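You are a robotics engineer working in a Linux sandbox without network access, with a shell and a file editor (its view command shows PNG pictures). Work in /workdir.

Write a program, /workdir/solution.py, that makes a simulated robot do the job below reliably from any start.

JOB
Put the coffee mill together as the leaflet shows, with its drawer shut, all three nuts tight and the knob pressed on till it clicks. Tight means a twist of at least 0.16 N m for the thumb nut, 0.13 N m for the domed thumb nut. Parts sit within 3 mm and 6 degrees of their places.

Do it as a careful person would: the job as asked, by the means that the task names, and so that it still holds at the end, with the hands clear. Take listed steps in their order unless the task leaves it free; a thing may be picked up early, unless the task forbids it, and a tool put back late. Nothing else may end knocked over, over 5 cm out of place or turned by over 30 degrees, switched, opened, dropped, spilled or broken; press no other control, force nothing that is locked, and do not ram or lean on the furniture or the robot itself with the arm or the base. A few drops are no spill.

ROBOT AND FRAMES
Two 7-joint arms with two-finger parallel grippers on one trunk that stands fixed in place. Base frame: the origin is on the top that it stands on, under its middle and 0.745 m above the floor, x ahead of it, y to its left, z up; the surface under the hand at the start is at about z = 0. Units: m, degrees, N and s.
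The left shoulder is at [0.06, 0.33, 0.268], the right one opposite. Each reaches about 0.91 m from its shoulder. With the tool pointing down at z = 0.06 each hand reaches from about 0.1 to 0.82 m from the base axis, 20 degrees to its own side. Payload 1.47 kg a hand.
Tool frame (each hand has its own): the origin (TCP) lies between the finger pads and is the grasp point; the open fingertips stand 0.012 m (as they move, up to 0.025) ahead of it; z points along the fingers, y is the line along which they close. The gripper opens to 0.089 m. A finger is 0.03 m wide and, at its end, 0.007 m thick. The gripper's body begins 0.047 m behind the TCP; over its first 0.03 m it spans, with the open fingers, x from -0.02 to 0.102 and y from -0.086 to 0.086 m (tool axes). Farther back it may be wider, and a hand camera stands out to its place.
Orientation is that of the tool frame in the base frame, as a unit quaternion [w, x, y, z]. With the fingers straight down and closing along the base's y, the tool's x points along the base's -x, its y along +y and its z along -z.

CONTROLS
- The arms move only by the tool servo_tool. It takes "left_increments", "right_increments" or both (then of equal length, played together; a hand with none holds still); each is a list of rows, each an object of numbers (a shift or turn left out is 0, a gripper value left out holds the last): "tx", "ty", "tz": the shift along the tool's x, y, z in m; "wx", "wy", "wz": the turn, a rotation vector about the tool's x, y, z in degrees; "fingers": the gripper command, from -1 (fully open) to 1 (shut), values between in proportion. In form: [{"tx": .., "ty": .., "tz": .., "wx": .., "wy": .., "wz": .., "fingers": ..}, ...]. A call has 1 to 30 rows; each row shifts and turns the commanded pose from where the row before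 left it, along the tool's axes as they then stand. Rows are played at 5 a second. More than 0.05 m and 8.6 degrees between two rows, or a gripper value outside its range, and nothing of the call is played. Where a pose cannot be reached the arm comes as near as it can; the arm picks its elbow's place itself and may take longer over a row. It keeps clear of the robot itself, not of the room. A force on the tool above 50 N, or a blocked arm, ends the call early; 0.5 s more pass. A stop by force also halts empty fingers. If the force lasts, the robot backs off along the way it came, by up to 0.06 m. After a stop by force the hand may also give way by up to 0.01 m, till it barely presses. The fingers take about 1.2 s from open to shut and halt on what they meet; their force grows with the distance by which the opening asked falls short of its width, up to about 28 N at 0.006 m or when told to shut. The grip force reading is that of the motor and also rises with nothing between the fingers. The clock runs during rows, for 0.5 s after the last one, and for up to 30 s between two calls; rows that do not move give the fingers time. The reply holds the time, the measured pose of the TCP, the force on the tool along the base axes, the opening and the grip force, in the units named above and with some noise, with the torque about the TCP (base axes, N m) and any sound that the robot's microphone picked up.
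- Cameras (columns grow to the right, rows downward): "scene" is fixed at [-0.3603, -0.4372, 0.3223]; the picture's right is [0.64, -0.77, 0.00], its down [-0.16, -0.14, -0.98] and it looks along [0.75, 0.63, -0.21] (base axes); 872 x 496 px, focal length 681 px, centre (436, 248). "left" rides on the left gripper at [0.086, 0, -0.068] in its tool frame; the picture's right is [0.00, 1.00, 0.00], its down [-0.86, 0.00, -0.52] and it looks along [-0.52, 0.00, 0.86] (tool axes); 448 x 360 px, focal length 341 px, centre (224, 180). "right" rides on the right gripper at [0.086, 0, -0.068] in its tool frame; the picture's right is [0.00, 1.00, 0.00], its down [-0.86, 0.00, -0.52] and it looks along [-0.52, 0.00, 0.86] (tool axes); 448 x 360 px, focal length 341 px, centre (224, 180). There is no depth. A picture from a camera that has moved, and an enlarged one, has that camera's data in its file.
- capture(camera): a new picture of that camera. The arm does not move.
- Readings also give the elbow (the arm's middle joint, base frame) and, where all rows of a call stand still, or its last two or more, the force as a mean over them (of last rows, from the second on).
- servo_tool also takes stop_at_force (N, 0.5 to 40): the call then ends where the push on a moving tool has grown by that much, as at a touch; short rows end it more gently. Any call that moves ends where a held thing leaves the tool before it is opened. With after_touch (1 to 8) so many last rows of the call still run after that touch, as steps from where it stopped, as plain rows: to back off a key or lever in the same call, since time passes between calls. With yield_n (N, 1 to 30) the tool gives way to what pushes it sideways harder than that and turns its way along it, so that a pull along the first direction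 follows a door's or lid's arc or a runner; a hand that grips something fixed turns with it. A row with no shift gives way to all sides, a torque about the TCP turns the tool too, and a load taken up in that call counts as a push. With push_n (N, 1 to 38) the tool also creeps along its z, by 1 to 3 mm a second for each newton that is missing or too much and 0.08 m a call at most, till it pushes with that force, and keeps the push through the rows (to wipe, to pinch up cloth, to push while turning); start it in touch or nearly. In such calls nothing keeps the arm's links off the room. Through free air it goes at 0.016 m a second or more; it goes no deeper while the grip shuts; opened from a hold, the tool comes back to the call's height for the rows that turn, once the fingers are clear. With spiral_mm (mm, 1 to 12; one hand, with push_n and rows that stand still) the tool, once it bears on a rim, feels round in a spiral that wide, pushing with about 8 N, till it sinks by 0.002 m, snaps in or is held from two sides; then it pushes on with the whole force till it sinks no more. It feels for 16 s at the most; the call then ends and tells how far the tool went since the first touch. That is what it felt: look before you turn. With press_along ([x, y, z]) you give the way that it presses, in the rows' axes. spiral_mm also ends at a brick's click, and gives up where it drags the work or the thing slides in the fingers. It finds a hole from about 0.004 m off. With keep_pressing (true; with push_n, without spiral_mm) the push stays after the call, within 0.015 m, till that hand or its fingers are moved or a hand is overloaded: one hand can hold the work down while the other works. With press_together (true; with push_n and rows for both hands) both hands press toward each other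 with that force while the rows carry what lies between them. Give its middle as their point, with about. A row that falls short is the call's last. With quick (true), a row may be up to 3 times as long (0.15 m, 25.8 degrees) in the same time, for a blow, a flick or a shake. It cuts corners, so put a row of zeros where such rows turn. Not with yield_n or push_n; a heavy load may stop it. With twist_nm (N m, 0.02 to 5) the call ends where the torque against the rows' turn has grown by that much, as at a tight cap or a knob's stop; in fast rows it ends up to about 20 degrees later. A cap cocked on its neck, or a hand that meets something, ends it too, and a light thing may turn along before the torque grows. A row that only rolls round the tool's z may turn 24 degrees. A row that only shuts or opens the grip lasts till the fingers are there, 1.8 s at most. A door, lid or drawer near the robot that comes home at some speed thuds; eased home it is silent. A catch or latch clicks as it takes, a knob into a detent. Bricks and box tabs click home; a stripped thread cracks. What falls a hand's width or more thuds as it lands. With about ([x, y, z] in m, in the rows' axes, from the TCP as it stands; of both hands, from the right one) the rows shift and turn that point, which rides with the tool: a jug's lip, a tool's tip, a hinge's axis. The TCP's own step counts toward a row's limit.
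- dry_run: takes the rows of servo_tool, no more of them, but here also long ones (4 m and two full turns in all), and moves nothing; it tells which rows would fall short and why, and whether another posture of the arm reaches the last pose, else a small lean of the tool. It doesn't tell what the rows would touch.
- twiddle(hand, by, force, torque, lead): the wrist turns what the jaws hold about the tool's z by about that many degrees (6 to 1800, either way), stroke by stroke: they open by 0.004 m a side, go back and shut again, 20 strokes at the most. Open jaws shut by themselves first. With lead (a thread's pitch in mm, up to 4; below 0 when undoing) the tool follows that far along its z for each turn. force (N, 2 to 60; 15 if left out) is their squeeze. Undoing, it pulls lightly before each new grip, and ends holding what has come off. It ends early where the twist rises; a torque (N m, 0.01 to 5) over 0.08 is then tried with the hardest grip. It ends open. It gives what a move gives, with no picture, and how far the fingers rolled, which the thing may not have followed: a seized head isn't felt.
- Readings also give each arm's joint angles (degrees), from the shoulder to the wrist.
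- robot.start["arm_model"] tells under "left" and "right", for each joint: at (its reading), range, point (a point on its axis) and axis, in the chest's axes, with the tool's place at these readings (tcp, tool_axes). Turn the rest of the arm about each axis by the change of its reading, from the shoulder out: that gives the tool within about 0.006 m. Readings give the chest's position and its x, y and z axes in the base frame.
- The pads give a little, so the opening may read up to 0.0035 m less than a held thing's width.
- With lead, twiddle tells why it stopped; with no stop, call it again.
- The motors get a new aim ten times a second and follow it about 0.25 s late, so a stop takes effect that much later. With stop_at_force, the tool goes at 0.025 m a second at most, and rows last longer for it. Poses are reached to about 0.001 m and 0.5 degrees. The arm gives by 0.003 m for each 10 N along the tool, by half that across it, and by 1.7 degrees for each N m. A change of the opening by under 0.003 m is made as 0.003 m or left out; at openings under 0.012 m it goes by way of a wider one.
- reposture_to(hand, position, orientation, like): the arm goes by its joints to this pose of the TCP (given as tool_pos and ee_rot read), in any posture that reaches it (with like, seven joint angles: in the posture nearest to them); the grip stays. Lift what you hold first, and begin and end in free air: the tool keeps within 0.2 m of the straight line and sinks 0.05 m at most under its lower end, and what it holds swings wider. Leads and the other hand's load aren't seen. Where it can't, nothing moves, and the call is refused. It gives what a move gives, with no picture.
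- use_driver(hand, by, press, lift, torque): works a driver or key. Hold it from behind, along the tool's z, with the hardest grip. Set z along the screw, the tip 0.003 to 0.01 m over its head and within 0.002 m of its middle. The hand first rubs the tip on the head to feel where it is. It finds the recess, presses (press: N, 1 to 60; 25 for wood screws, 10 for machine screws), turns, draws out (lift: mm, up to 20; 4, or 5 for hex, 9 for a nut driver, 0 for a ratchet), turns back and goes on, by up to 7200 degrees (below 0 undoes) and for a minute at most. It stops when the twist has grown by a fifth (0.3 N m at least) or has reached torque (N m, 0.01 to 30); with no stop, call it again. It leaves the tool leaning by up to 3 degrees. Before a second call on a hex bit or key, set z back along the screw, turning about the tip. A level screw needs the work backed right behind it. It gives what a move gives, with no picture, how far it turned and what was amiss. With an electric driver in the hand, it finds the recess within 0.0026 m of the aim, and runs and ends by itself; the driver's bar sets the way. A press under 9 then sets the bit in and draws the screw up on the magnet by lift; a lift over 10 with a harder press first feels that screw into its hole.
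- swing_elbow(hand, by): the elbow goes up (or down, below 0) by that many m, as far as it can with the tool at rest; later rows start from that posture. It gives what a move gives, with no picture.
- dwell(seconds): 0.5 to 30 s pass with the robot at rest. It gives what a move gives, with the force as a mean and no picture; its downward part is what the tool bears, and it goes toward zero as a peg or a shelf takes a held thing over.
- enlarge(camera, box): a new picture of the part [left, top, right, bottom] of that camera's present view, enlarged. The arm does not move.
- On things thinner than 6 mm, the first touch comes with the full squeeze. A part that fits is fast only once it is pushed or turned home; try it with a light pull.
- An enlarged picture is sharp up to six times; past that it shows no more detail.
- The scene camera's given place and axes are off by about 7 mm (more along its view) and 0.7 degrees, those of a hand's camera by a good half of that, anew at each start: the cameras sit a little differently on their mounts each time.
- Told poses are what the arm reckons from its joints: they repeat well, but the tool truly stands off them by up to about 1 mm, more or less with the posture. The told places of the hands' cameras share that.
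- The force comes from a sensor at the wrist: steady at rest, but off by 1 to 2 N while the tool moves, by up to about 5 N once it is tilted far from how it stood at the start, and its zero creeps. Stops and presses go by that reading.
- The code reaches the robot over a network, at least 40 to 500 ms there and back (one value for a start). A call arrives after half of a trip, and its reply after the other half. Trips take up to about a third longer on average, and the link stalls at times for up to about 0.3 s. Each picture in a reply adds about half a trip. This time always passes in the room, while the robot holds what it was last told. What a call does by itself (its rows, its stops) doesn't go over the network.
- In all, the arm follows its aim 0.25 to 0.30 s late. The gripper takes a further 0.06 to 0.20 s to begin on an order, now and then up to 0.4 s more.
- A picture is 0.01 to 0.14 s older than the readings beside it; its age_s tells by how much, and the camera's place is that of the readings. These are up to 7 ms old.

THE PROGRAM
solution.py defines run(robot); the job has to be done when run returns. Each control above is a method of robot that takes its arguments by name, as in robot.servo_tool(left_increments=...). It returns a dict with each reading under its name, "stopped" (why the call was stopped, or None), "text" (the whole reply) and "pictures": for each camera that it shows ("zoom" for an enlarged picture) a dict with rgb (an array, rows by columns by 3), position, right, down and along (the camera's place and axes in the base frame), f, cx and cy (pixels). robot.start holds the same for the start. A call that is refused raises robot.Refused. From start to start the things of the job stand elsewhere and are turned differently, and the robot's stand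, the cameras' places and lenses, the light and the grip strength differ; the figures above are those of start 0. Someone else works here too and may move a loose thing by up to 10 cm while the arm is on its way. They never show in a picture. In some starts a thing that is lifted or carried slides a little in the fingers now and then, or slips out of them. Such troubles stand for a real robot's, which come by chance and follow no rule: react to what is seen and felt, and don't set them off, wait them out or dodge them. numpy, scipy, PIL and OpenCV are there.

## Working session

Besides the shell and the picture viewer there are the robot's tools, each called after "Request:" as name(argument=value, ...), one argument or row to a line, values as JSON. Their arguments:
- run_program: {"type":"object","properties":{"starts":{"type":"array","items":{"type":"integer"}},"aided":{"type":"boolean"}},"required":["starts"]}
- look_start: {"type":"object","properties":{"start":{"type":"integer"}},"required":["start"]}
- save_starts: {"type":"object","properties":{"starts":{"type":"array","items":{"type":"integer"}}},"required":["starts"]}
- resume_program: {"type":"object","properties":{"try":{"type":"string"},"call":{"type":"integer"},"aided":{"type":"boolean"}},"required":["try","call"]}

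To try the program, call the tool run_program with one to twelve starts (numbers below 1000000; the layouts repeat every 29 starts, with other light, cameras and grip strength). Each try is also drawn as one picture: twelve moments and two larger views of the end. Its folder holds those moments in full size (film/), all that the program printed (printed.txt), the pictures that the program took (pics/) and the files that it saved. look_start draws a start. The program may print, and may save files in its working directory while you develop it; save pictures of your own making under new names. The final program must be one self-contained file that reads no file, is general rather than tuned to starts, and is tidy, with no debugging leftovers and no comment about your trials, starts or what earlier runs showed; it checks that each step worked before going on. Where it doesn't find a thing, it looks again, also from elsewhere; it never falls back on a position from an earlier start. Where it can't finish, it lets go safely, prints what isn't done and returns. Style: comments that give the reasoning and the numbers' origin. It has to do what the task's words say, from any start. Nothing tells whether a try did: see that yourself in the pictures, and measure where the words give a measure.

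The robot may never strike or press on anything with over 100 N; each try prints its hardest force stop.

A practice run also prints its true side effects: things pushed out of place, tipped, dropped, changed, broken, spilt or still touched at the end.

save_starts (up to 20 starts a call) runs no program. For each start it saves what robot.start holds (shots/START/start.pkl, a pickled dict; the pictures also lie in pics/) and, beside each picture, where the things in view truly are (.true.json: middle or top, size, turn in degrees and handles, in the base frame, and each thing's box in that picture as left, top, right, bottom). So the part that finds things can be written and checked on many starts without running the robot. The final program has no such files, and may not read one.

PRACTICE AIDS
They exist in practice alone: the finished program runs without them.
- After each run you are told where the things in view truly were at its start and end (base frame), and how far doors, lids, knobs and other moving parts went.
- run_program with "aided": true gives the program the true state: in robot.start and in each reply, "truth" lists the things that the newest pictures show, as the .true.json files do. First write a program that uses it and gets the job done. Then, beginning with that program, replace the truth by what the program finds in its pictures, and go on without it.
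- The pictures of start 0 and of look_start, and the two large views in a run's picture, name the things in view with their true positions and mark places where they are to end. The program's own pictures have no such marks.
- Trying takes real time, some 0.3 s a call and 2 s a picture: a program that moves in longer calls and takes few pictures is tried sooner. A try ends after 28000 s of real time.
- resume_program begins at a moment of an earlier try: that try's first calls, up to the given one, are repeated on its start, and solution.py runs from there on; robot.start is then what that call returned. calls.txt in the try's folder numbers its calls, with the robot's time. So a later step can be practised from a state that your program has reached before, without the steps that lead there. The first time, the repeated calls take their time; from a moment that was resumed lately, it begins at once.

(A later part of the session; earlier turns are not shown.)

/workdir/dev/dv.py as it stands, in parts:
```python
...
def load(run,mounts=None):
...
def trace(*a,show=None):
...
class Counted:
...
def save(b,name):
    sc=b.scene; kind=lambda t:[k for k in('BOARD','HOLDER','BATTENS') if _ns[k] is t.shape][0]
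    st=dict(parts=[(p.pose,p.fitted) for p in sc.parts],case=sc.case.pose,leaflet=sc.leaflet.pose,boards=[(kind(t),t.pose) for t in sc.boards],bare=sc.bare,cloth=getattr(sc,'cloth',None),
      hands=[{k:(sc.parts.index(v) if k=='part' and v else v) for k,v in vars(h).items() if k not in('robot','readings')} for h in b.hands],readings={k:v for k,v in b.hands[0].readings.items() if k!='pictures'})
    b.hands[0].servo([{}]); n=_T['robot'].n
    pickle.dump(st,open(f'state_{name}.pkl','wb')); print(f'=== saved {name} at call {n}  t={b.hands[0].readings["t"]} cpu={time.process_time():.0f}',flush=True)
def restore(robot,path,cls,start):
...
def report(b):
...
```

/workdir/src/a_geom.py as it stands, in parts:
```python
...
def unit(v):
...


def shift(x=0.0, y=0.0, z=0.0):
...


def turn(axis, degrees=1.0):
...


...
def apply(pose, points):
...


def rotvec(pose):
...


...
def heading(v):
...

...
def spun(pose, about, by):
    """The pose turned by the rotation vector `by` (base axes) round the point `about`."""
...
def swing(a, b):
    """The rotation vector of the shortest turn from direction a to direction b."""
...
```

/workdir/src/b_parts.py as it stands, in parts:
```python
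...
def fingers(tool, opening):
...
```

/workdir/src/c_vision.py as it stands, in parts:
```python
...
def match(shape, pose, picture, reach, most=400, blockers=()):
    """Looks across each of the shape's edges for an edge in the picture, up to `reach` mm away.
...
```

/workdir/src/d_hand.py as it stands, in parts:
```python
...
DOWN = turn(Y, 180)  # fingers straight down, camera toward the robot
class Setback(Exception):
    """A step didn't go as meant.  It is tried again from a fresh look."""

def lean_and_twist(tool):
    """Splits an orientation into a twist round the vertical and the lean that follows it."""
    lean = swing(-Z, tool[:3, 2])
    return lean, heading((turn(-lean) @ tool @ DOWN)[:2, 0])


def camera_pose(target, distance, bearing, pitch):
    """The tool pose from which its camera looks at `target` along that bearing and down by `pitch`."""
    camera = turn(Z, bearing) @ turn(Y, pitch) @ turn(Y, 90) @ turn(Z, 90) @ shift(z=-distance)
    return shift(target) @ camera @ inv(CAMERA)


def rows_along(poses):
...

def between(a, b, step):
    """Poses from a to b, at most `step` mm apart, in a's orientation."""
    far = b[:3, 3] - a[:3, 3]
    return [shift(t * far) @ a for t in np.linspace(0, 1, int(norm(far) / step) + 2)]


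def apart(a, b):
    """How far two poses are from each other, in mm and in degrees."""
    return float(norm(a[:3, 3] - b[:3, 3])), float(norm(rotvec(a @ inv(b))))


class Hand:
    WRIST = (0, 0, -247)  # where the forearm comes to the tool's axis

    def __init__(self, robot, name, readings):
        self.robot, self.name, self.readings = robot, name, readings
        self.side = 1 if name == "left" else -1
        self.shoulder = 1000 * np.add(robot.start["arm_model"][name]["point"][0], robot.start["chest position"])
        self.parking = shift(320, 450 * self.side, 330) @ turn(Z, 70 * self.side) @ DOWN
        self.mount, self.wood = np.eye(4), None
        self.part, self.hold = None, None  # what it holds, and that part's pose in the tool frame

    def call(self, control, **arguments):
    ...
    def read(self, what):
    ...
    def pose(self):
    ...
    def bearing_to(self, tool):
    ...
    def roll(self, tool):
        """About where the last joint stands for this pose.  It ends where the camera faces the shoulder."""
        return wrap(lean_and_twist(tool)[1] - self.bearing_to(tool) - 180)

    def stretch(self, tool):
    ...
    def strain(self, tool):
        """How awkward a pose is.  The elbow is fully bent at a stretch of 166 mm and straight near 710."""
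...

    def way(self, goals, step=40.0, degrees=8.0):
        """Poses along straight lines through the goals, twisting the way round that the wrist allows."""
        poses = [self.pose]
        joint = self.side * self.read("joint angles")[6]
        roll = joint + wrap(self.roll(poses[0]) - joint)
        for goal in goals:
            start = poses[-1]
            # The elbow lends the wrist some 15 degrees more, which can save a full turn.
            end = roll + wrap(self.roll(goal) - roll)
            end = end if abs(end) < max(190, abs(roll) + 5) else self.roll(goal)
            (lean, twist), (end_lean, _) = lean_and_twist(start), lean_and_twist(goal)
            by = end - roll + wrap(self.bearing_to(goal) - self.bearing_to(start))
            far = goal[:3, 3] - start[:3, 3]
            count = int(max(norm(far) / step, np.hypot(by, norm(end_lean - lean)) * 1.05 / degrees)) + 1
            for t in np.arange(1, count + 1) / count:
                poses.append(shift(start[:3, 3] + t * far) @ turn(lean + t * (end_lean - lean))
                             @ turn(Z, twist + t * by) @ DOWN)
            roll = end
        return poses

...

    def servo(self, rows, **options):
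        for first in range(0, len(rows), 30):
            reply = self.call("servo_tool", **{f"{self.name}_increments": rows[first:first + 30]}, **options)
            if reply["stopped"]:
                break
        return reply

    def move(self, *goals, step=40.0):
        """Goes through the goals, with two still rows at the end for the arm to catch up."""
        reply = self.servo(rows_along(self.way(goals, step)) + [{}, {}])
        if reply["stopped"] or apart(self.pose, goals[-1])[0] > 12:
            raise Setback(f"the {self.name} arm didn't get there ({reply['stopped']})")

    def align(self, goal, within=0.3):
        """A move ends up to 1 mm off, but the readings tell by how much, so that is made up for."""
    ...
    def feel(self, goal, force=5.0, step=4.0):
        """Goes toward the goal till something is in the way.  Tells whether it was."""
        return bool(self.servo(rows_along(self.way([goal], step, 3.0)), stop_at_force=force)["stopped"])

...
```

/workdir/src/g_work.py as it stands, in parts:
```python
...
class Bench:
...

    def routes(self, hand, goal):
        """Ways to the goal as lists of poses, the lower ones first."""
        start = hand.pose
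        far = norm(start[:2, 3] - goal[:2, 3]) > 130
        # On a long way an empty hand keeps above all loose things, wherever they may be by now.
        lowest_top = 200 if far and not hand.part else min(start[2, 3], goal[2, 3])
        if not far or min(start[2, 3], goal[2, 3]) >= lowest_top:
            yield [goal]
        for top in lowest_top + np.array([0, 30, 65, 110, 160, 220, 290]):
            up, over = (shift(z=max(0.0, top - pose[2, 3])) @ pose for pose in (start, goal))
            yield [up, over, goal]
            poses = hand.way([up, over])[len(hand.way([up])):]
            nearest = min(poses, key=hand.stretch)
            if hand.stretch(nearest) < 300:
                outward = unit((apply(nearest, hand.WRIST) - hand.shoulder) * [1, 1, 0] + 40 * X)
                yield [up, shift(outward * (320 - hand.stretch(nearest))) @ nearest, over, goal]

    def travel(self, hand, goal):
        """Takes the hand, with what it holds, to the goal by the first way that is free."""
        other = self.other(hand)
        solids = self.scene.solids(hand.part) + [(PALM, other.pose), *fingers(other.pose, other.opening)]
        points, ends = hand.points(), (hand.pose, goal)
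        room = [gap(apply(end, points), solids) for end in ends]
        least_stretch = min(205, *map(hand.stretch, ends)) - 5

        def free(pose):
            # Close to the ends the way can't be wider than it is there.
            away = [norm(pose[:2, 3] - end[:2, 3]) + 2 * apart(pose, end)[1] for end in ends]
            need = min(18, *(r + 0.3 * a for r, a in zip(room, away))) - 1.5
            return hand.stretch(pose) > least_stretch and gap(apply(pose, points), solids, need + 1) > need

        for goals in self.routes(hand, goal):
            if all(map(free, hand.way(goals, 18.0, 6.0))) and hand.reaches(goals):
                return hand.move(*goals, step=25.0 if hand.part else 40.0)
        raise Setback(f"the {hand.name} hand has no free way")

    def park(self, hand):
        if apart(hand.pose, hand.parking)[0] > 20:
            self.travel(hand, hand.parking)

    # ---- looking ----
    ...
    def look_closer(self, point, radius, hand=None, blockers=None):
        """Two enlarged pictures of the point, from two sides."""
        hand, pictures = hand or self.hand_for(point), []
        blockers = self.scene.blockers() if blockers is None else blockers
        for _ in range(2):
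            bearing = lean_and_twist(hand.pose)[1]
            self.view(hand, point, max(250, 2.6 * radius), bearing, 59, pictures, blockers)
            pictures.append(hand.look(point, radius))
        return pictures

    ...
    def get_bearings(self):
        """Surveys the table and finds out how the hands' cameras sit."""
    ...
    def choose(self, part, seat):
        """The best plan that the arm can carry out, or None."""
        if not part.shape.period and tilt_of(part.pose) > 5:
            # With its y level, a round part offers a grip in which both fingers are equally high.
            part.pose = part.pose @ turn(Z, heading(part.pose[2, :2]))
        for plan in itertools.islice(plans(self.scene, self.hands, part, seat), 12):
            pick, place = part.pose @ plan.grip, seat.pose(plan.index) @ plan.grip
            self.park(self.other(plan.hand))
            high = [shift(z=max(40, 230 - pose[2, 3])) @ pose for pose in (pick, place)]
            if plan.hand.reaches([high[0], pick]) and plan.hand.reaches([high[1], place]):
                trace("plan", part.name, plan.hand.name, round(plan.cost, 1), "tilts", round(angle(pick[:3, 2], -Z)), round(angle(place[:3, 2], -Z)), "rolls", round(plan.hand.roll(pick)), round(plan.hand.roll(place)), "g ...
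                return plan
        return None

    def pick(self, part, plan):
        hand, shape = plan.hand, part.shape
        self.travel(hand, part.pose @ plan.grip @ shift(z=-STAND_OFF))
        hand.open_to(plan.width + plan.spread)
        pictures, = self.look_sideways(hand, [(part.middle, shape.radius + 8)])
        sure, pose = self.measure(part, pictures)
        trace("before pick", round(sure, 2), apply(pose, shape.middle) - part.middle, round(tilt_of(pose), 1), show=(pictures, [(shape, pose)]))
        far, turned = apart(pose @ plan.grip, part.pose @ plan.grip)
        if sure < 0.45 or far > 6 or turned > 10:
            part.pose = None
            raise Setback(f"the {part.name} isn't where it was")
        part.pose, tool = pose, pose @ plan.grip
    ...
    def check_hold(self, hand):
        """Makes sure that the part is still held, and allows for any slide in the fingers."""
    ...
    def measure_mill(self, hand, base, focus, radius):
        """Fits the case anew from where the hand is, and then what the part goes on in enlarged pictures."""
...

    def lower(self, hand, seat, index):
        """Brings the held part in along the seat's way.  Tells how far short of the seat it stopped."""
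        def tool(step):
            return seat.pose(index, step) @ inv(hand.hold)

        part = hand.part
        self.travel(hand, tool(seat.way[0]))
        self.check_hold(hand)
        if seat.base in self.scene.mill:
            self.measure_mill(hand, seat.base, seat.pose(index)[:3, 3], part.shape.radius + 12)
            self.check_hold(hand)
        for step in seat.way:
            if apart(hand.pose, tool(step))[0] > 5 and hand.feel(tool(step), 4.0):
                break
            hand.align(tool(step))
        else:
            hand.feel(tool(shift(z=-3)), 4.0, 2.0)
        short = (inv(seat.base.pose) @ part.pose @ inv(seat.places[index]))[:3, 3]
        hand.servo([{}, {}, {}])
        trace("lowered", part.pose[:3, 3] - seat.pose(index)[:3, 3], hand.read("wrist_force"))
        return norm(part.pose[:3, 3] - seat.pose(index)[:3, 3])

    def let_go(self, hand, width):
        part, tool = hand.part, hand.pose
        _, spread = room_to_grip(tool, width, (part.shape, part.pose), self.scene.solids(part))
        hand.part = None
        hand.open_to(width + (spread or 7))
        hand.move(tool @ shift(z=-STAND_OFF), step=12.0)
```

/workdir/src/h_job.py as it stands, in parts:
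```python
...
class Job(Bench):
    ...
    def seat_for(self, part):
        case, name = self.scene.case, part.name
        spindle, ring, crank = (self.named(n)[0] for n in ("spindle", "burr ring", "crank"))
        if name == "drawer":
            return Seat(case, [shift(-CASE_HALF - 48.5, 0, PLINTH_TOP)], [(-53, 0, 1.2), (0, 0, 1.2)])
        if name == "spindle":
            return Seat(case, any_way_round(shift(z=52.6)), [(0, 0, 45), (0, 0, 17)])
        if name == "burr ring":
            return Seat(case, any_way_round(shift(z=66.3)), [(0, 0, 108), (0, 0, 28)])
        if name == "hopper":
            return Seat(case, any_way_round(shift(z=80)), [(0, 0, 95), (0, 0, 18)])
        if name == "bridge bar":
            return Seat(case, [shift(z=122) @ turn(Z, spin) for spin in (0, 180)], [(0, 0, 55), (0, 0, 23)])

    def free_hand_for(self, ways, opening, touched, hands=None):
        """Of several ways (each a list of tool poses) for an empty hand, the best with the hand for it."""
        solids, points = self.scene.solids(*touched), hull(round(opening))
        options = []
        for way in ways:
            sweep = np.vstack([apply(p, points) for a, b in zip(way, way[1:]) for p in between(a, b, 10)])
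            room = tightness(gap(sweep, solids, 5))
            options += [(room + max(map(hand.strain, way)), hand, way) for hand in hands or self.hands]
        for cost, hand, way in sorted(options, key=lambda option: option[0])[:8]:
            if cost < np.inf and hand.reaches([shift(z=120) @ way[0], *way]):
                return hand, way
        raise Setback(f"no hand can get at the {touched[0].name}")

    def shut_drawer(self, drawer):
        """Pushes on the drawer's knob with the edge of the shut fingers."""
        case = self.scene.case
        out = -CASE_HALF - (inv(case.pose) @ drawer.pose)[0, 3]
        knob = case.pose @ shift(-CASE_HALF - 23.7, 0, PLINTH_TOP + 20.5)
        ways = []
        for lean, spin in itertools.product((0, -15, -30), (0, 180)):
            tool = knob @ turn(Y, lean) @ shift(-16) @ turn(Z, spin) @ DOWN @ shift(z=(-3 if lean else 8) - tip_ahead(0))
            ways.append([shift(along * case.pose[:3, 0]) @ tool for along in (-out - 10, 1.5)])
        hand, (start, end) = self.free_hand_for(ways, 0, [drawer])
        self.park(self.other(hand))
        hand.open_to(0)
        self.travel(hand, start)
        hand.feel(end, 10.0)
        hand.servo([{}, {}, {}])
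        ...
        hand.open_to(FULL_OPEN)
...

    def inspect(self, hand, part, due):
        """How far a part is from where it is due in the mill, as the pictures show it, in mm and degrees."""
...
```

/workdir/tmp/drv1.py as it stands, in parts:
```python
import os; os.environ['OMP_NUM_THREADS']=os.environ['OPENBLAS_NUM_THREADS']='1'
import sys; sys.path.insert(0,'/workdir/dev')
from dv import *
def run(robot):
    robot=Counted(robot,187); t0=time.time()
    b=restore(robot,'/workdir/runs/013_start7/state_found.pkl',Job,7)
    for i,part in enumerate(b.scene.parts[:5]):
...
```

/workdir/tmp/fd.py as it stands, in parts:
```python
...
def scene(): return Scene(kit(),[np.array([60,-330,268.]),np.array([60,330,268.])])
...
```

```bash
cd /workdir; python3 - <<'E'
s=open('src/d_hand.py').read()
s=s.replace('''class Hand:
''','''class Joints:
    """The arm's model."""

    def __init__(self, model, chest):
        self.at, self.axes, self.limits = (np.array(model[key], float) for key in ("at", "axis", "range"))
        self.points = 1000 * np.add(model["point"], chest)
        self.tool = shift(1000 * np.add(model["tcp"], chest))
        self.tool[:3, :3] = Rotation.from_matrix(np.transpose(model["tool_axes"])).as_matrix()

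    def forward(self, angles):
        """The tool's pose, and how it shifts (in units of 5 mm) and turns per degree of each joint."""
        chain, points, axes = np.eye(4), [], []
        for point, axis, by in zip(self.points, self.axes, angles - self.at):
            points.append(apply(chain, point))
            axes.append(chain[:3, :3] @ axis)
            chain = chain @ spun(np.eye(4), point, axis * by)
        tool = chain @ self.tool
        return tool, np.vstack([np.radians(np.cross(axes, tool[:3, 3] - points)).T / 5, np.transpose(axes)])

    def solve(self, goal, angles):
        """Joint angles for that pose near the given ones, or None.  The upper arm's twist is changed last."""
        ease = np.array([1, 1, 0.2, 1, 1, 1, 1.0])
        for _ in range(40):
            tool, rates = self.forward(angles)
            error = np.r_[(goal - tool)[:3, 3] / 5, rotvec(goal @ inv(tool))]
            if norm(error) < 0.2:
                return angles
            step = ease * np.linalg.lstsq(np.vstack([rates * ease, 0.05 * np.eye(7)]), np.r_[error, np.zeros(7)])[0]
            angles = np.clip(angles + step / max(1, norm(step) / 25), *(self.limits + [4, -4]).T)
        return None


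class Hand:
''')
s=s.replace('''        self.shoulder = 1000 * np.add(robot.start["arm_model"][name]["point"][0], robot.start["chest position"])
''','''        self.joints = Joints(robot.start["arm_model"][name], robot.start["chest position"])
        self.shoulder = self.joints.points[0]
''')
s=s.replace('''    def way(self, goals''','''    def plain_posture(self, tool):
        """Joint angles for the pose with the elbow on top, from where all joints have room both ways."""
        return self.joints.solve(tool, np.array([-self.side * self.bearing_to(tool), 0, 0, 110, 0, 80,
                                                 self.side * self.roll(tool)]))

    def reposture(self, goal, like):
        quaternion = np.roll(Rotation.from_matrix(goal[:3, :3]).as_quat(), 1)
        return self.call("reposture_to", hand=self.name, position=(goal[:3, 3] / 1000).tolist(),
                         orientation=quaternion.tolist(), like=like.tolist())

    def way(self, goals''')
open('src/d_hand.py','w').write(s)
s=open('dev/dv.py').read()
s=s.replace("if k not in('robot','readings')","if k not in('robot','readings','joints')")
open('dev/dv.py','w').write(s)
E
cat > tmp/t5.py <<'E'
import sys; sys.path.insert(0,'/workdir/dev')
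from dv import *
class R: start={}
b=restore(R(),'runs/013_start7/state_found.pkl',Job,7)
for h in b.hands:
    print(apart(h.joints.forward(h.read('joint angles'))[0],h.pose),h.read('joint angles'))
    for g in (h.parking,shift(170,90,50)@turn(Y,15)@DOWN,shift(340,90,150)@turn(Z,60*h.side)@DOWN,shift(340,90,180)@turn(X,60)@DOWN,shift(340,90,180)@turn(Y,-60)@DOWN,shift(340,90,180)@turn(Y,60)@DOWN,shift(200,h.side*300,30)@turn(Y,40)@DOWN):
        t0=time.time(); q=h.plain_posture(g); print(q,round(h.strain(g),1),round(h.stretch(g)),f'{time.time()-t0:.3f}')
E
python3 tmp/t5.py
cat > solution.py <<'E'
import os; os.environ['OMP_NUM_THREADS']=os.environ['OPENBLAS_NUM_THREADS']='1'
import sys; sys.path.insert(0,'/workdir/dev')
from dv import *
def run(robot):
    robot=Counted(robot,209); t0=time.time()
    b=restore(robot,'/workdir/runs/013_start7/state_found.pkl',Job,7); h=b.hands[1]
    def st(tag): print(tag,h.readings['t'],h.pose[:3,3].round(1),h.read('joint angles').round())
    def rp(g):
        q0=h.read('joint angles'); q=h.plain_posture(g); P=np.array([h.joints.forward(q0+t*(q-q0))[0][:3,3] for t in np.linspace(0,1,5)])
        try: h.reposture(g,q); print('   like',q.round(),P[1:4].round().tolist()); st('repost')
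        except robot.Refused as e: print('refused',e,q.round(),P.round().tolist())
    h.move(shift(z=200)@h.pose); st('up'); rp(h.pose)
    g=shift(170,90,200)@turn(Y,15)@DOWN
    h.move(shift(z=-150)@h.pose); st('down'); h.move(shift(z=100)@h.pose); st('up')
    h.move(g); st('over'); h.move(shift(z=-100)@g); st('down'); h.move(g); st('up')
    rp(shift(400,100,280)@turn(Z,90)@DOWN); h.move(shift(400,100,250)@turn(Z,-30)@DOWN); st('twist')
    h.move(shift(300,350,200)@turn(Z,150)@DOWN); st('back')
    rp(shift(300,350,280)@turn(Z,30)@DOWN); rp(shift(300,350,280)@turn(Z,-30)@DOWN);  rp(h.parking); rp(shift(300,0,280)@turn(X,-50)@turn(Z,60)@DOWN); rp(h.parking)
E
```

```text
(0.29915238973637387, 0.12951986490844186) [ 68.1 -76.8 -40.7 127.4 -45.1 116.3 -77.4]
[ -24.78  -37.81   -0.    133.21   -0.     84.59 -134.78] 0.7 421 0.002
[  69.92   14.46    0.19  131.06   21.38   41.7  -126.82] 0.1 455 0.002
[ 56.3   11.55   0.   116.09   0.    52.36 -63.7 ] 0.0 521 0.001
None 3.5 349 0.012
[ 75.94   7.26  -0.09 131.23 -78.36  59.   -48.56] 2.2 427 0.002
[  38.57   47.34    0.3    67.43   36.15  113.75 -141.54] 4.7 649 0.002
None 5.6 304 0.012
(0.37621704861626065, 0.08625135266818132) [ 123.5   56.  -112.6  146.9   39.7   76.7  -70.8]
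[ -24.77  -37.83   -0.    133.21    0.     84.6  -134.77] 0.7 421 0.001
[  58.2   -11.96   -0.1   163.13   20.36   38.65 -138.87] 0.4 297 0.002
[ 40.59 -13.08  -0.   144.53   0.    48.55 -79.41] 0.0 391 0.001
[  59.39   24.47   -0.04  103.49  -27.33  106.26 -114.73] 2.4 535 0.001
[ 62.56 -25.38   0.81 164.57 -87.39  50.47 -48.94] 2.4 252 0.003
[  24.84   27.57    0.03   98.41   22.77  110.   -158.78] 4.4 550 0.001
None 5.6 304 0.012
```

Request:
resume_program(
  try="016_start7",
  call=209,
)

```text
start 7: the program crashed; ended at 309 s after 9 calls; force stops 0; side effects: mill drawer is still touched; picture: runs/018_start7/film.png
truly, at the start (base frame, m): mill case middle [0.34, 0.09, 0.071], turned -90.0 degrees; grounds drawer middle [0.248, 0.364, 0.03], turned 59.0 degrees; burr spindle middle [0.493, 0.181, 0.056], turned 179.0 degrees; burr ring middle [0.366, 0.261, 0.024], turned -124.0 degrees; copper hopper middle [0.425, 0.365, 0.031], turned -90.0 degrees; bridge bar middle [0.38, -0.13, 0.022], turned -90.0 degrees; half lid middle [0.451, -0.068, 0.024], turned -90.0 degrees; half lid middle [0.533, -0.121, 0.014], turned 39.0 degrees; notched wheel middle [0.308, -0.045, 0.016], turned -90.0 degrees; mill crank middle [0.335, -0.127, 0.022], turned 78.0 degrees; thumb nut middle [0.399, -0.015, 0.017], turned -62.0 degrees; thumb nut middle [0.201, -0.135, 0.007], turned -46.0 degrees; crank knob middle [0.248, -0.275, 0.014], turned -143.0 degrees; domed thumb nut middle [0.498, -0.201, 0.01], turned 137.0 degrees; crank board middle [0.35, -0.13, 0.009], turned -90.0 degrees; mill leaflet middle [0.633, 0.223, 0.133], turned -90.0 degrees
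truly, at the end (base frame, m): mill case middle [0.34, 0.09, 0.071], turned -90.0 degrees; grounds drawer middle [0.328, 0.092, 0.204], turned -110.0 degrees; burr spindle middle [0.493, 0.181, 0.056], turned 179.0 degrees; burr ring middle [0.366, 0.261, 0.024], turned -124.0 degrees; copper hopper middle [0.425, 0.365, 0.031], turned -90.0 degrees; bridge bar middle [0.38, -0.13, 0.022], turned -90.0 degrees; half lid middle [0.533, -0.121, 0.014], turned 39.0 degrees; notched wheel middle [0.308, -0.045, 0.016], turned -90.0 degrees; mill crank middle [0.335, -0.127, 0.022], turned 78.0 degrees; thumb nut middle [0.201, -0.135, 0.007], turned -46.0 degrees; crank knob middle [0.248, -0.275, 0.014], turned -143.0 degrees; domed thumb nut middle [0.498, -0.201, 0.01], turned 137.0 degrees; hopper board middle [0.35, 0.31, 0.013], turned -90.0 degrees; crank board middle [0.35, -0.13, 0.009], turned -90.0 degrees; yellow t-shirt middle [0.443, -0.378, 0.032], its own corners (two of the hem, then the upper outer ends) [[0.364, -0.383, 0.001], [0.436, -0.375, 0.001], [0.492, -0.477, 0.001], [0.388, -0.302, 0.001]], the middle of its top edge [0.527, -0.401, 0.005], 20% lying open; mill leaflet middle [0.633, 0.223, 0.133], turned -90.0 degrees
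up 294.6 [258.  357.1 266.5] [ 120.   66. -141.  145.   21.   98.  -71.]
refused it found no way there; nothing moved [  1. -46.   0. 147.  -7.  92. -29.] [[258.0, 357.0, 267.0], [205.0, 387.0, 157.0], [182.0, 343.0, 126.0], [224.0, 322.0, 169.0], [258.0, 357.0, 266.0]]
down 296.8 [258.4 357.3 116.7] [ 124.   63. -121.  164.   39.   77.  -68.]
up 298.6 [258.5 357.3 217. ] [ 121.   67. -136.  152.   26.   92.  -71.]
over 303.8 [168.5  89.8 198.7] [ 172.   56. -130.  147.   44.   94. -164.]
down 305.5 [170.8  90.7 100.2] [ 169.   52. -114.  156.   56.   78. -168.]
up 307.3 [170.   89.1 200.3] [ 171.   56. -130.  147.   44.   94. -164.]
refused it found no way there; nothing moved [ 34. -13.  -0. 122.   0.  71. -56.] [[170.0, 89.0, 201.0], [217.0, 150.0, 112.0], [236.0, 149.0, 82.0], [304.0, 107.0, 134.0], [400.0, 100.0, 280.0]]
Traceback (most recent call last):
  File "solution.py", line 16, in run
    rp(shift(400,100,280)@turn(Z,90)@DOWN); h.move(shift(400,100,250)@turn(Z,-30)@DOWN); st('twist')
                                            ~~~~~~^^^^^^^^^^^^^^^^^^^^^^^^^^^^^^^^^^^^^
  File "/workdir/src/d_hand.py", line 178, in move
    raise Setback(f"the {self.name} arm didn't get there ({reply['stopped']})")
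dv.Setback: the left arm didn't get there (None)
```

```bash
cd /workdir; python3 - <<'E'
s=open('src/d_hand.py').read()
old=s[s.index('    def plain_posture('):s.index('    def servo(')]
new='''    def plain_posture(self, tool):
        """Joint angles for the pose with the elbow on top, from where all joints have room both ways."""
        for forearm in (0, 70, -70):
            guess = [-self.side * self.bearing_to(tool), 0, 0, 110, forearm, 80, self.side * self.roll(tool)]
            angles = self.joints.solve(tool, np.array(guess, float))
            if angles is not None and abs(angles[2]) < 50:
                return angles
        return None

    def reposture(self, angles):
        goal = self.joints.forward(angles)[0]
        try:
            reply = self.call("reposture_to", hand=self.name, position=(goal[:3, 3] / 1000).tolist(), like=angles.tolist(),
                              orientation=np.roll(Rotation.from_matrix(goal[:3, :3]).as_quat(), 1).tolist())
        except self.robot.Refused:
            return False
        if reply["stopped"]:
            raise Setback(f"the {self.name} arm didn't get there ({reply['stopped']})")
        return True

    def reaches(self, *goals):
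        rows = rows_along([self.pose, *goals])
        return "fall short" not in self.robot.dry_run(**{f"{self.name}_increments": rows})["text"]

'''
s=s.replace(old,new)
s=s.replace('''        reply = self.servo(rows_along(self.way(goals, step)) + [{}, {}])
        if reply["stopped"] or apart(self.pose, goals[-1])[0] > 12:''','''        reply = self.servo(rows_along(between(self.pose, goal, step)) + [{}, {}])
        if reply["stopped"] or apart(self.pose, goal)[0] > 12:''').replace('''    def move(self, *goals, step=40.0):
        """Goes through the goals, with''','''    def move(self, goal, step=40.0):
        """Goes straight to the goal, with''')
s=s.replace("rows_along(self.way([goal], step, 3.0))","rows_along(between(self.pose, goal, step))")
old=s[s.index('def between('):s.index('class Joints')]
new='''def apart(a, b):
    """How far two poses are from each other, in mm and in degrees."""
    return float(norm(a[:3, 3] - b[:3, 3])), float(norm(rotvec(a @ inv(b))))


def between(a, b, step):
    """Poses from a to b, at most `step` mm and 8 degrees apart."""
    far, by = b[:3, 3] - a[:3, 3], rotvec(b @ inv(a))
    count = int(max(norm(far) / step, norm(by) / 8)) + 2
    return [shift(t * far) @ spun(a, a[:3, 3], t * by) for t in np.linspace(0, 1, count)]


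'''
s=s.replace(old,new)
old=s[s.index('def lean_and_twist('):s.index('def camera_pose')]
new='''def twist_of(tool):
    """How far the tool is turned round the vertical, apart from its lean."""
    return heading((turn(swing(tool[:3, 2], -Z)) @ tool @ DOWN)[:2, 0])


'''
s=s.replace(old,new).replace("lean_and_twist(tool)[1]","twist_of(tool)")
open('src/d_hand.py','w').write(s)

s=open('src/g_work.py').read()
old=s[s.index('    def routes('):s.index('    def park(')]
new='''    def routes(self, hand, goal):
        """Ways to the goal, the lower ones first: straight up, by the joints through some postures, and straight down.

        Long straight moves would wind the spare joint up little by little, till the arm sticks.
        """
        start = hand.pose
        # On a long way an empty hand keeps above all loose things, wherever they may be by now.
        far = norm(start[:2, 3] - goal[:2, 3]) > 130
        lowest_top = 200 if far and not hand.part else min(start[2, 3], goal[2, 3])
        for unwind, top in itertools.product((False, True), lowest_top + np.array([0, 30, 65, 110, 160, 220, 290])):
            up, over = (shift(z=max(0.0, top - pose[2, 3])) @ pose for pose in (start, goal))
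            first, last = hand.joints.solve(up, hand.read("joint angles")), hand.plain_posture(over)
            if first is not None and last is not None:
                # With the upper arm upright, the first and third joints can undo each other.
                upright = [[first[0] + k * first[2], 0, (1 - k) * first[2], 100, 0, 80, first[6]] for k in (0, 1)]
                yield up, np.array([first, *upright * unwind, last]), over

    def travel(self, hand, goal):
        """Takes the hand, with what it holds, to the goal by the first way that is free."""
        other = self.other(hand)
        solids = self.scene.solids(hand.part) + [(PALM, other.pose), *fingers(other.pose, other.opening)]
        points, ends = hand.points(), (hand.pose, goal)
        room = [gap(apply(end, points), solids) for end in ends]

        def free(pose):
            # Close to the ends the way can't be wider than it is there.
            away = [norm(pose[:2, 3] - end[:2, 3]) + 2 * apart(pose, end)[1] for end in ends]
            need = min(20, *(r + 0.3 * a for r, a in zip(room, away))) - 1.5
            return gap(apply(pose, points), solids, need + 1) > need

        far, turned = apart(*ends)
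        if far < 130 and turned < 20 and all(map(free, between(*ends, 15))) and hand.reaches(goal):
            return hand.move(goal, 25.0)
        refusals = 0
        for up, postures, over in self.routes(hand, goal):
            across = [hand.joints.forward(a + t * (b - a))[0] for a, b in zip(postures, postures[1:])
                      for t in np.linspace(0, 1, int(norm(b - a) / 4) + 2)]
            if refusals < 4 and all(map(free, between(hand.pose, up, 18) + across + between(over, goal, 18))):
                if apart(hand.pose, up)[0] > 3:
                    hand.move(up, 25.0 if hand.part else 40.0)
                if not all(map(hand.reposture, postures[1:])):
                    refusals += 1
                    trace("refused", postures)
                elif apart(hand.pose, goal)[0] < 3:
                    return None
                elif hand.reaches(goal):
                    return hand.move(goal, 25.0 if hand.part else 40.0)
                else:
                    break
        raise Setback(f"the {hand.name} hand has no free way")

'''
s=s.replace(old,new).replace("lean_and_twist(hand.pose)[1]","twist_of(hand.pose)")
old=s[s.index('            self.park(self.other(plan.hand))\n            high'):s.index('                trace("plan"')]
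new='''            hover = seat.pose(plan.index, seat.way[0]) @ plan.grip
            if all(plan.hand.plain_posture(pose) is not None for pose in (pick, hover, place)):
'''
s=s.replace(old,new)
s=s.replace("""        hand, shape = plan.hand, part.shape
        self.travel(""","""        hand, shape = plan.hand, part.shape
        self.park(self.other(hand))
        self.travel(""")
open('src/g_work.py','w').write(s)
s=open('src/h_job.py').read()
s=s.replace("hand.reaches([shift(z=120) @ way[0], *way])","all(hand.plain_posture(pose) is not None for pose in way)")
open('src/h_job.py','w').write(s)
E
python3 tmp/t5.py | grep -n None
cat > solution.py <<'E'
import os; os.environ['OMP_NUM_THREADS']=os.environ['OPENBLAS_NUM_THREADS']='1'
import sys; sys.path.insert(0,'/workdir/dev')
from dv import *
def run(robot):
    robot=Counted(robot); t0=time.time(); b=Job(robot)
    b.get_bearings(); report(b); save(b,'found'); print('real',time.time()-t0)
    for i,part in enumerate(b.scene.parts[:5]):
        seat=b.seat_for(part); plan=b.choose(part,seat); b.pick(part,plan); hand=plan.hand
        short=b.lower(hand,seat,plan.index)
        if short>2.5: save(b,'stuck'); return
        b.let_go(hand,plan.width); part.fitted=True; due=seat.places[plan.index]
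        if i==0: hand=b.shut_drawer(part); due=shift(-64,0,10)
        b.inspect(hand,part,due)
        save(b,f's{i}'); print('real',time.time()-t0)
E
```

```text
5:None 3.5 349 0.035
8:None 5.6 304 0.035
16:None 5.6 304 0.035
```

Request:
run_program(
  starts=[7],
  aided=true,
)

```text
start 7: the program ran to its end; ended at 303 s after 209 calls; force stops 0; side effects: mill drawer is still touched; picture: runs/019_start7/film.png
truly, at the start (base frame, m): mill case middle [0.34, 0.09, 0.071], turned -90.0 degrees; grounds drawer middle [0.248, 0.364, 0.03], turned 59.0 degrees; burr spindle middle [0.493, 0.181, 0.056], turned 179.0 degrees; burr ring middle [0.366, 0.261, 0.024], turned -124.0 degrees; copper hopper middle [0.425, 0.365, 0.031], turned -90.0 degrees; bridge bar middle [0.38, -0.13, 0.022], turned -90.0 degrees; half lid middle [0.451, -0.068, 0.024], turned -90.0 degrees; half lid middle [0.533, -0.121, 0.014], turned 39.0 degrees; notched wheel middle [0.308, -0.045, 0.016], turned -90.0 degrees; mill crank middle [0.335, -0.127, 0.022], turned 78.0 degrees; thumb nut middle [0.399, -0.015, 0.017], turned -62.0 degrees; thumb nut middle [0.201, -0.135, 0.007], turned -46.0 degrees; crank knob middle [0.248, -0.275, 0.014], turned -143.0 degrees; domed thumb nut middle [0.498, -0.201, 0.01], turned 137.0 degrees; crank board middle [0.35, -0.13, 0.009], turned -90.0 degrees; mill leaflet middle [0.633, 0.223, 0.133], turned -90.0 degrees
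truly, at the end (base frame, m): mill case middle [0.34, 0.09, 0.071], turned -90.0 degrees; grounds drawer middle [0.219, 0.089, 0.029], turned -89.0 degrees; burr spindle middle [0.493, 0.181, 0.056], turned 179.0 degrees; burr ring middle [0.366, 0.261, 0.024], turned -124.0 degrees; copper hopper middle [0.425, 0.365, 0.031], turned -90.0 degrees; bridge bar middle [0.38, -0.13, 0.022], turned -90.0 degrees; half lid middle [0.451, -0.068, 0.024], turned -90.0 degrees; half lid middle [0.533, -0.121, 0.014], turned 39.0 degrees; notched wheel middle [0.308, -0.045, 0.016], turned -90.0 degrees; mill crank middle [0.335, -0.127, 0.022], turned 78.0 degrees; thumb nut middle [0.399, -0.015, 0.017], turned -62.0 degrees; thumb nut middle [0.201, -0.135, 0.007], turned -46.0 degrees; domed thumb nut middle [0.498, -0.201, 0.01], turned 137.0 degrees; crank board middle [0.35, -0.13, 0.009], turned -90.0 degrees; hopper board middle [0.35, 0.31, 0.013], turned -90.0 degrees; yellow t-shirt middle [0.443, -0.378, 0.032], its own corners (two of the hem, then the upper outer ends) [[0.364, -0.383, 0.001], [0.436, -0.375, 0.001], [0.492, -0.477, 0.001], [0.388, -0.302, 0.001]], the middle of its top edge [0.527, -0.401, 0.005], 20% lying open
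#43 refused [[ -23.6  -37.7   -0.7  133.2   -0.3   84.5 -134.3]
 [  80.9    1.     0.   110.9    0.3   68.   -69.1]] 
#44 refused [[ -23.6  -37.7   -0.7  133.2   -0.3   84.5 -134.3]
 [  80.9    1.     0.   110.9    0.3   68.   -69.1]] 
#45 refused [[ -23.6  -37.7   -0.7  133.2   -0.3   84.5 -134.3]
 [  80.9    0.8    0.   109.9    0.3   69.2  -69.1]] 
#46 refused [[ -23.6  -37.7   -0.7  133.2   -0.3   84.5 -134.3]
 [  80.9    0.1    0.   103.3    0.2   76.5  -69.1]] 
#61 mount right [-0.4  0.2  2.7] [ 0.   0.1 -0.1] [349.   90.6  -0.4] 0.71 
#70 mount left [ 0.7  4.2 -7.3] [-0.1 -0.4  0.2] [348.7  90.2  -0.3] 0.74 
#76 candidate drawer [284. 344.] (0, 0) 0.65 
#83 candidate hopper [428. 368.] (0, 0) 0.72 
#90 candidate bridge bar [ 384. -132.] (0, 0) 0.82 
#96 candidate spindle [500. 184.] (0, 0) 0.67 
#103 candidate crank [ 336. -128.] (0, 0) 0.68 
#108 candidate half lid [448. -68.] (0, 0) 0.72 
#113 candidate half lid [ 536. -120.] (0, 0) 0.81 
#121 candidate burr ring [368. 260.] (0, 0) 0.79 
#129 candidate knob [ 252. -276.] (0, 180) 0.68 
#139 candidate notched wheel [308. -44.] (0, 180) 0.82 
#146 candidate domed nut [ 500. -200.] (0, 180) 0.86 
#153 candidate thumb nut [ 204. -136.] (0, 180) 0.85 
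#163 candidate thumb nut [400. -16.] (0, 180) 0.92 
drawer ([249.0, 363.0, 29.0], 1); spindle ([493.0, 181.0, 56.0], 0); burr ring ([366.0, 261.0, 25.0], 0); hopper ([425.0, 365.0, 31.0], 0); bridge bar ([381.0, -129.0, 21.0], 1); thumb nut ([202.0, -135.0, 7.0], 1); thumb nut ([400.0, -15.0, 16.0], 0); half lid ([451.0, -67.0, 23.0], 0); half lid ([534.0, -120.0, 14.0], 1); notched wheel ([309.0, -45.0, 16.0], 1); crank ([337.0, -127.0, 21.0], 1); domed nut ([499.0, -201.0, 10.0], 1); knob ([249.0, -275.0, 12.0], 93); [([351.0, -130.0], False), ([350.0, 312.0], True)] [537.16 222.34]
=== saved found at call 164  t=246.9 cpu=42
real 216.31064796447754
#164 plan drawer left 0.6 tilts 14 15 rolls -30 -120 grip [23.1  0.  35.8] 14 
#175 before pick 0.65 [-0.3  0.3  1.1] 0.0 [v1]
#183 gripped 55.9 56 [ 0.  -0.8  3.7] 
#184 in hand 0.65 [ 0.2 -0.   0.4] [ 0.1  0.4 -0. ] [v2]
#185 lifted 55.9 [-0.4 -0.2 -0.3] 
#190 in hand 0.6 [-0.7  0.1  0.4] [0.2 0.2 0. ] [v3]
#201 case 0.63 [ 0.9 -1.1  0.1] [v4]
#201 base 0.6 [0. 0. 0.] [v5]
#202 in hand 0.6 [-0.8  0.1  0.5] [ 0.3  0.2 -0. ] [v6]
#208 lowered [-53.3  -0.3  -0.4] [0.  1.6 5.4] 
=== saved stuck at call 209  t=303.0 cpu=43
```

```bash
cd /workdir; cat > tmp/lg.py <<'E'
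import sys,re
run,a,b=sys.argv[1],int(sys.argv[2]),int(sys.argv[3])
import glob
for l in open(glob.glob(f'/workdir/runs/{run}*/log.txt')[0]):
    n=int(l.split()[0][1:])
    if not a<=n<=b: continue
    head,_,rest=l.partition(' | '); h='left' if 'left' in head else 'right'
    if 'enlarge' in head or 'capture' in head: continue
    f=[x.strip() for x in rest.split(' | ')]
    keep=[x.replace(h+'_','') for x in f if x.startswith(('t:',)+tuple(h+'_'+k for k in('tool_pos','wrist_force','wrist_torque','gripper_w')+(('joint',) if len(sys.argv)>4 else ())))]
    other=[x for x in f if not re.match(r'(t:|left|right|chest|$)',x)]
    print(head.replace('_increments','').replace('stopped=None','')[:200],*keep,*other)
E
python3 tmp/lg.py 019 43 43; python3 tmp/lg.py 019 186 209
```

```text
#43 reposture_to {'hand': 'right', 'position': [0.13472433176982213, 0.14498849178078216, 0.2573598314154591], 'like': [80.94318420728831, 1.0025983112515264, 0.0006885578671970804, 110.93174586084538
#186 servo_tool {'left': '6 rows'}  t: 279.9 tool_pos: [0.2581, 0.3574, 0.1577] wrist_force: [-0.5, -0.2, -0.4] wrist_torque: [0.04, -0.05, -0.02] gripper_width: 0.0559
#187 reposture_to {'hand': 'left', 'position': [0.20659169510513184, 0.09032568988227899, 0.1570849213300121], 'like': [67.31548788060321, -39.250496008048664, 0.1098467228718326, 164.89021568550888,  t: 282.3 tool_pos: [0.206, 0.0901, 0.157] wrist_force: [1.2, -0.1, -0.9] wrist_torque: [0.0, 0.18, 0.0] gripper_width: 0.0559
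#188 dry_run {'left': '1 rows'}  every row is in reach
#189 servo_tool {'left': '7 rows'}  t: 284.7 tool_pos: [0.2069, 0.0904, 0.0489] wrist_force: [0.8, 0.5, 3.6] wrist_torque: [0.16, -0.12, 0.04] gripper_width: 0.0559
#193 servo_tool {'left': '4 rows'}  t: 287.4 tool_pos: [0.1953, 0.1359, 0.0907] wrist_force: [1.0, -0.2, -0.9] wrist_torque: [0.03, 0.15, 0.01] gripper_width: 0.0559
#196 servo_tool {'left': '5 rows'}  t: 289.9 tool_pos: [0.1952, 0.0451, 0.0926] wrist_force: [0.8, -0.1, -1.0] wrist_torque: [0.01, 0.13, 0.0] gripper_width: 0.0559
#199 reposture_to {'hand': 'left', 'position': [0.20680828563635956, 0.09047259356479227, 0.07893186527805506], 'like': [63.81825055193578, -24.581241604374544, 0.31862675996017253, 170.41893671247993 t: 291.7 tool_pos: [0.2067, 0.0908, 0.0784] wrist_force: [0.9, -0.1, -1.0] wrist_torque: [0.02, 0.13, 0.01] gripper_width: 0.0559
#200 dry_run {'left': '1 rows'}  every row is in reach
#201 servo_tool {'left': '4 rows'}  t: 293.5 tool_pos: [0.2068, 0.0903, 0.0488] wrist_force: [1.0, -0.1, -0.8] wrist_torque: [0.01, 0.15, 0.0] gripper_width: 0.0559
#203 servo_tool {'left': '3 rows'}  t: 295.4 tool_pos: [0.2072, 0.0889, 0.0491] wrist_force: [0.5, -0.5, 1.4] wrist_torque: [0.03, 0.07, -0.02] gripper_width: 0.0559
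#204 servo_tool {'left': '3 rows'}  t: 296.8 tool_pos: [0.2082, 0.0887, 0.0486] wrist_force: [-1.5, -0.4, 5.7] wrist_torque: [0.16, -0.13, 0.06] gripper_width: 0.0559
#205 servo_tool {'left': '3 rows'}  t: 298.1 tool_pos: [0.2081, 0.0887, 0.0482] wrist_force: [-0.6, -0.5, 5.8] wrist_torque: [0.15, -0.14, 0.04] gripper_width: 0.0559
#206 servo_tool {'left': '3 rows'}  t: 299.5 tool_pos: [0.2079, 0.0886, 0.0469] wrist_force: [1.4, 1.0, 6.1] wrist_torque: [0.18, -0.25, 0.05] gripper_width: 0.0559
#207 servo_tool {'left': '14 rows', 'stop_at_force': 4.0} stopped=stopped in row 2 (left hand): the force on the tool changed by as much as was asked; the commanded pose now lies on the row's line, as t: 300.7 tool_pos: [0.2073, 0.0893, 0.0457] wrist_force: [1.5, -0.4, 1.3] wrist_torque: [0.09, 0.03, 0.0] gripper_width: 0.0559 stopped in row 2 (left hand): the force on the tool changed by as much as was asked; the commanded pose now lies on the row's line, as far along as the tool got
#208 servo_tool {'left': '3 rows'}  t: 302.0 tool_pos: [0.2072, 0.0891, 0.0458] wrist_force: [0.0, 1.6, 5.4] wrist_torque: [-0.1, -0.12, 0.07] gripper_width: 0.0559
#209 servo_tool {'right': '1 rows'}  t: 303.0 tool_pos: [0.3199, -0.4499, 0.3298] wrist_force: [0.3, 0.3, -0.1] wrist_torque: [-0.04, 0.05, 0.0] gripper_width: 0.0883
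```

```bash
cd /workdir; python3 -c "
import cv2,numpy as np
a=[cv2.imread(f'runs/019_start7/v{i}.jpg') for i in (4,2,3,6)]
cv2.imwrite('tmp/m.png',np.vstack([a[0],np.hstack(a[1:])]))"
```

```text
(no output)
```

View /workdir/tmp/m.png

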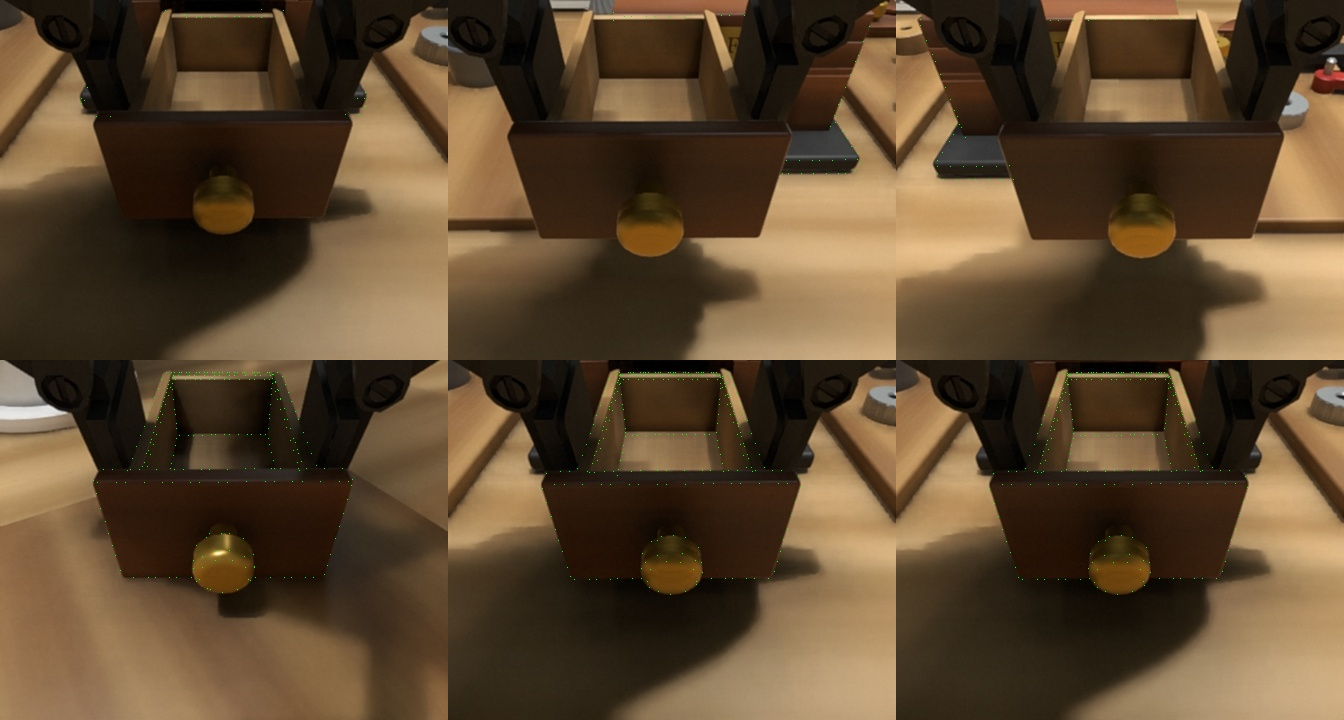

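```bash
cd /workdir; python3 - <<'E'
import json,glob
for f in glob.glob('shots/7/pics/*.true.json')[:1]+glob.glob('shots/3/pics/*.true.json'):
    for t in json.load(open(f))['things']:
        if 'size' in t and f.endswith('scene.true.json'): print(t['name'],t['size'],t.get('foot_top_z'))
s=open('src/g_work.py').read()
old=s[s.index('    def lower('):s.index('    def let_go(')]
new='''    def hover(self, hand, seat, index):
        """Brings the held part to the start of the seat's way, and measures both."""
        self.travel(hand, seat.pose(index, seat.way[0]) @ inv(hand.hold))
        self.check_hold(hand)
        if seat.base in self.scene.mill:
            self.measure_mill(hand, seat.base, seat.pose(index)[:3, 3], hand.part.shape.radius + 12)
            self.check_hold(hand)

    def feed(self, hand, start, end, force, short=1.8):
        """Feels the way from start to end, and a little beyond.  Where it is blocked, it tries beside that line."""
        along = unit((end - start)[:3, 3])
        across = unit(np.cross(along, Z if abs(along[2]) < 0.5 else hand.pose[:3, 1]))
        offsets = [r * apply(turn(along, a), across) for r in (1.2, 2.4) for a in (0, 180, 90, 270, 45, 225, 135, 315)]
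        hand.align(start)
        for offset in [0 * across, *offsets]:
            here = shift(offset + along * ((hand.pose - start)[:3, 3] @ along)) @ start
            hand.align(here)
            hand.feel(shift(offset + 2.5 * along) @ end, force)
            left = (end - hand.pose)[:3, 3] @ along
            hand.servo([{}, {}, {}])
            trace("fed", offset, round(left, 1), hand.read("wrist_force"), (hand.pose - end)[:3, 3])
            if left < short:
                return
            hand.move(shift(-4 * along) @ hand.pose, 4.0)
        raise Setback(f"the {hand.part.name} doesn't go in")

    def lower(self, hand, seat, index):
        def tool(step):
            return seat.pose(index, step) @ inv(hand.hold)

        hand.align(tool(seat.way[0]))
        if hand.feel(tool(seat.way[-1]), 4.0, 5.0):
            raise Setback(f"something is in the way of the {hand.part.name}")
        self.feed(hand, tool(seat.way[-1]), tool(np.eye(4)), 5.0)

'''
s=s.replace(old,new); open('src/g_work.py','w').write(s)
s=open('src/h_job.py').read()
s=s.replace("[(-53, 0, 1.2), (0, 0, 1.2)]","[(-53, 0, 20), (-53, 0, 1.2), (0, 0, 1.2)]")
s=s.replace('''    def shut_drawer(''','''    def slide_in(self, hand, seat, index):
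        """The drawer has 2.5 mm of headroom, so its height is found by setting its end on the plinth."""
        before = seat.pose(index, seat.way[1]) @ inv(hand.hold)
        hand.align(shift(z=5) @ before)
        if not hand.feel(shift(z=-6) @ before, 2.5, 1.0):
            raise Setback("the drawer didn't meet the plinth")
        trace("plinth", (hand.pose - before)[:3, 3], hand.read("wrist_force"))
        start = shift(z=hand.pose[2, 3] + 1.3 - before[2, 3]) @ before
        self.feed(hand, start, shift(-seat.way[1][0, 3] * seat.base.pose[:3, 0]) @ start, 4.0, 8.0)
        hand.feel(shift(z=-4) @ hand.pose, 2.5, 1.0)

    def shut_drawer(''')
open('src/h_job.py','w').write(s)
E
cat > solution.py <<'E'
import os; os.environ['OMP_NUM_THREADS']=os.environ['OPENBLAS_NUM_THREADS']='1'
import sys; sys.path.insert(0,'/workdir/dev')
from dv import *
def run(robot):
    robot=Counted(robot,164); t0=time.time()
    b=restore(robot,'/workdir/runs/019_start7/state_found.pkl',Job,7)
    for i,part in enumerate(b.scene.parts[:5]):
        seat=b.seat_for(part); plan=b.choose(part,seat); b.pick(part,plan); hand=plan.hand
        b.hover(hand,seat,plan.index)
        (b.lower if i else b.slide_in)(hand,seat,plan.index)
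        b.let_go(hand,plan.width); part.fitted=True; due=seat.places[plan.index]
        if i==0: hand=b.shut_drawer(part); due=shift(-64,0,10)
        b.inspect(hand,part,due)
        save(b,f's{i}'); print('real',time.time()-t0)
E
```

```text
mill case [0.148, 0.164, 0.142] [0.0, 0.142]
grounds drawer [0.068, 0.117, 0.039] [0.01, 0.049]
burr spindle [0.032, 0.032, 0.112] [0.0, 0.113]
burr ring [0.046, 0.046, 0.028] [0.01, 0.038]
copper hopper [0.092, 0.092, 0.042] [0.01, 0.052]
bridge bar [0.134, 0.022, 0.008] [0.018, 0.026]
half lid [0.091, 0.035, 0.027] [0.01, 0.037]
half lid [0.091, 0.035, 0.027] [0.0, 0.027]
notched wheel [0.034, 0.034, 0.012] [0.01, 0.022]
mill crank [0.099, 0.022, 0.023] [0.01, 0.033]
thumb nut [0.024, 0.024, 0.014] [0.01, 0.024]
thumb nut [0.024, 0.024, 0.014] [0.0, 0.014]
crank knob [0.027, 0.027, 0.036] [0.0, 0.027]
domed thumb nut [0.022, 0.022, 0.02] [0.0, 0.021]
crank board [0.24, 0.27, 0.018] [0.0, 0.018]
mill leaflet [0.42, 0.193, 0.265] [0.0, 0.265]
mill case [0.148, 0.164, 0.142] [0.0, 0.142]
grounds drawer [0.068, 0.117, 0.039] [0.01, 0.049]
burr spindle [0.032, 0.032, 0.112] [0.0, 0.113]
burr ring [0.046, 0.046, 0.028] [0.01, 0.038]
copper hopper [0.092, 0.092, 0.042] [0.01, 0.052]
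bridge bar [0.134, 0.022, 0.008] [0.018, 0.026]
half lid [0.091, 0.035, 0.027] [0.01, 0.037]
half lid [0.091, 0.035, 0.027] [-0.005, 0.046]
notched wheel [0.034, 0.034, 0.012] [0.01, 0.022]
mill crank [0.099, 0.022, 0.023] [0.0, 0.023]
thumb nut [0.024, 0.024, 0.014] [0.01, 0.024]
thumb nut [0.024, 0.024, 0.014] [0.01, 0.024]
crank knob [0.027, 0.027, 0.036] [0.01, 0.037]
domed thumb nut [0.022, 0.022, 0.02] [0.01, 0.031]
hopper board [0.24, 0.27, 0.026] [0.0, 0.026]
crank board [0.24, 0.27, 0.018] [0.0, 0.018]
```

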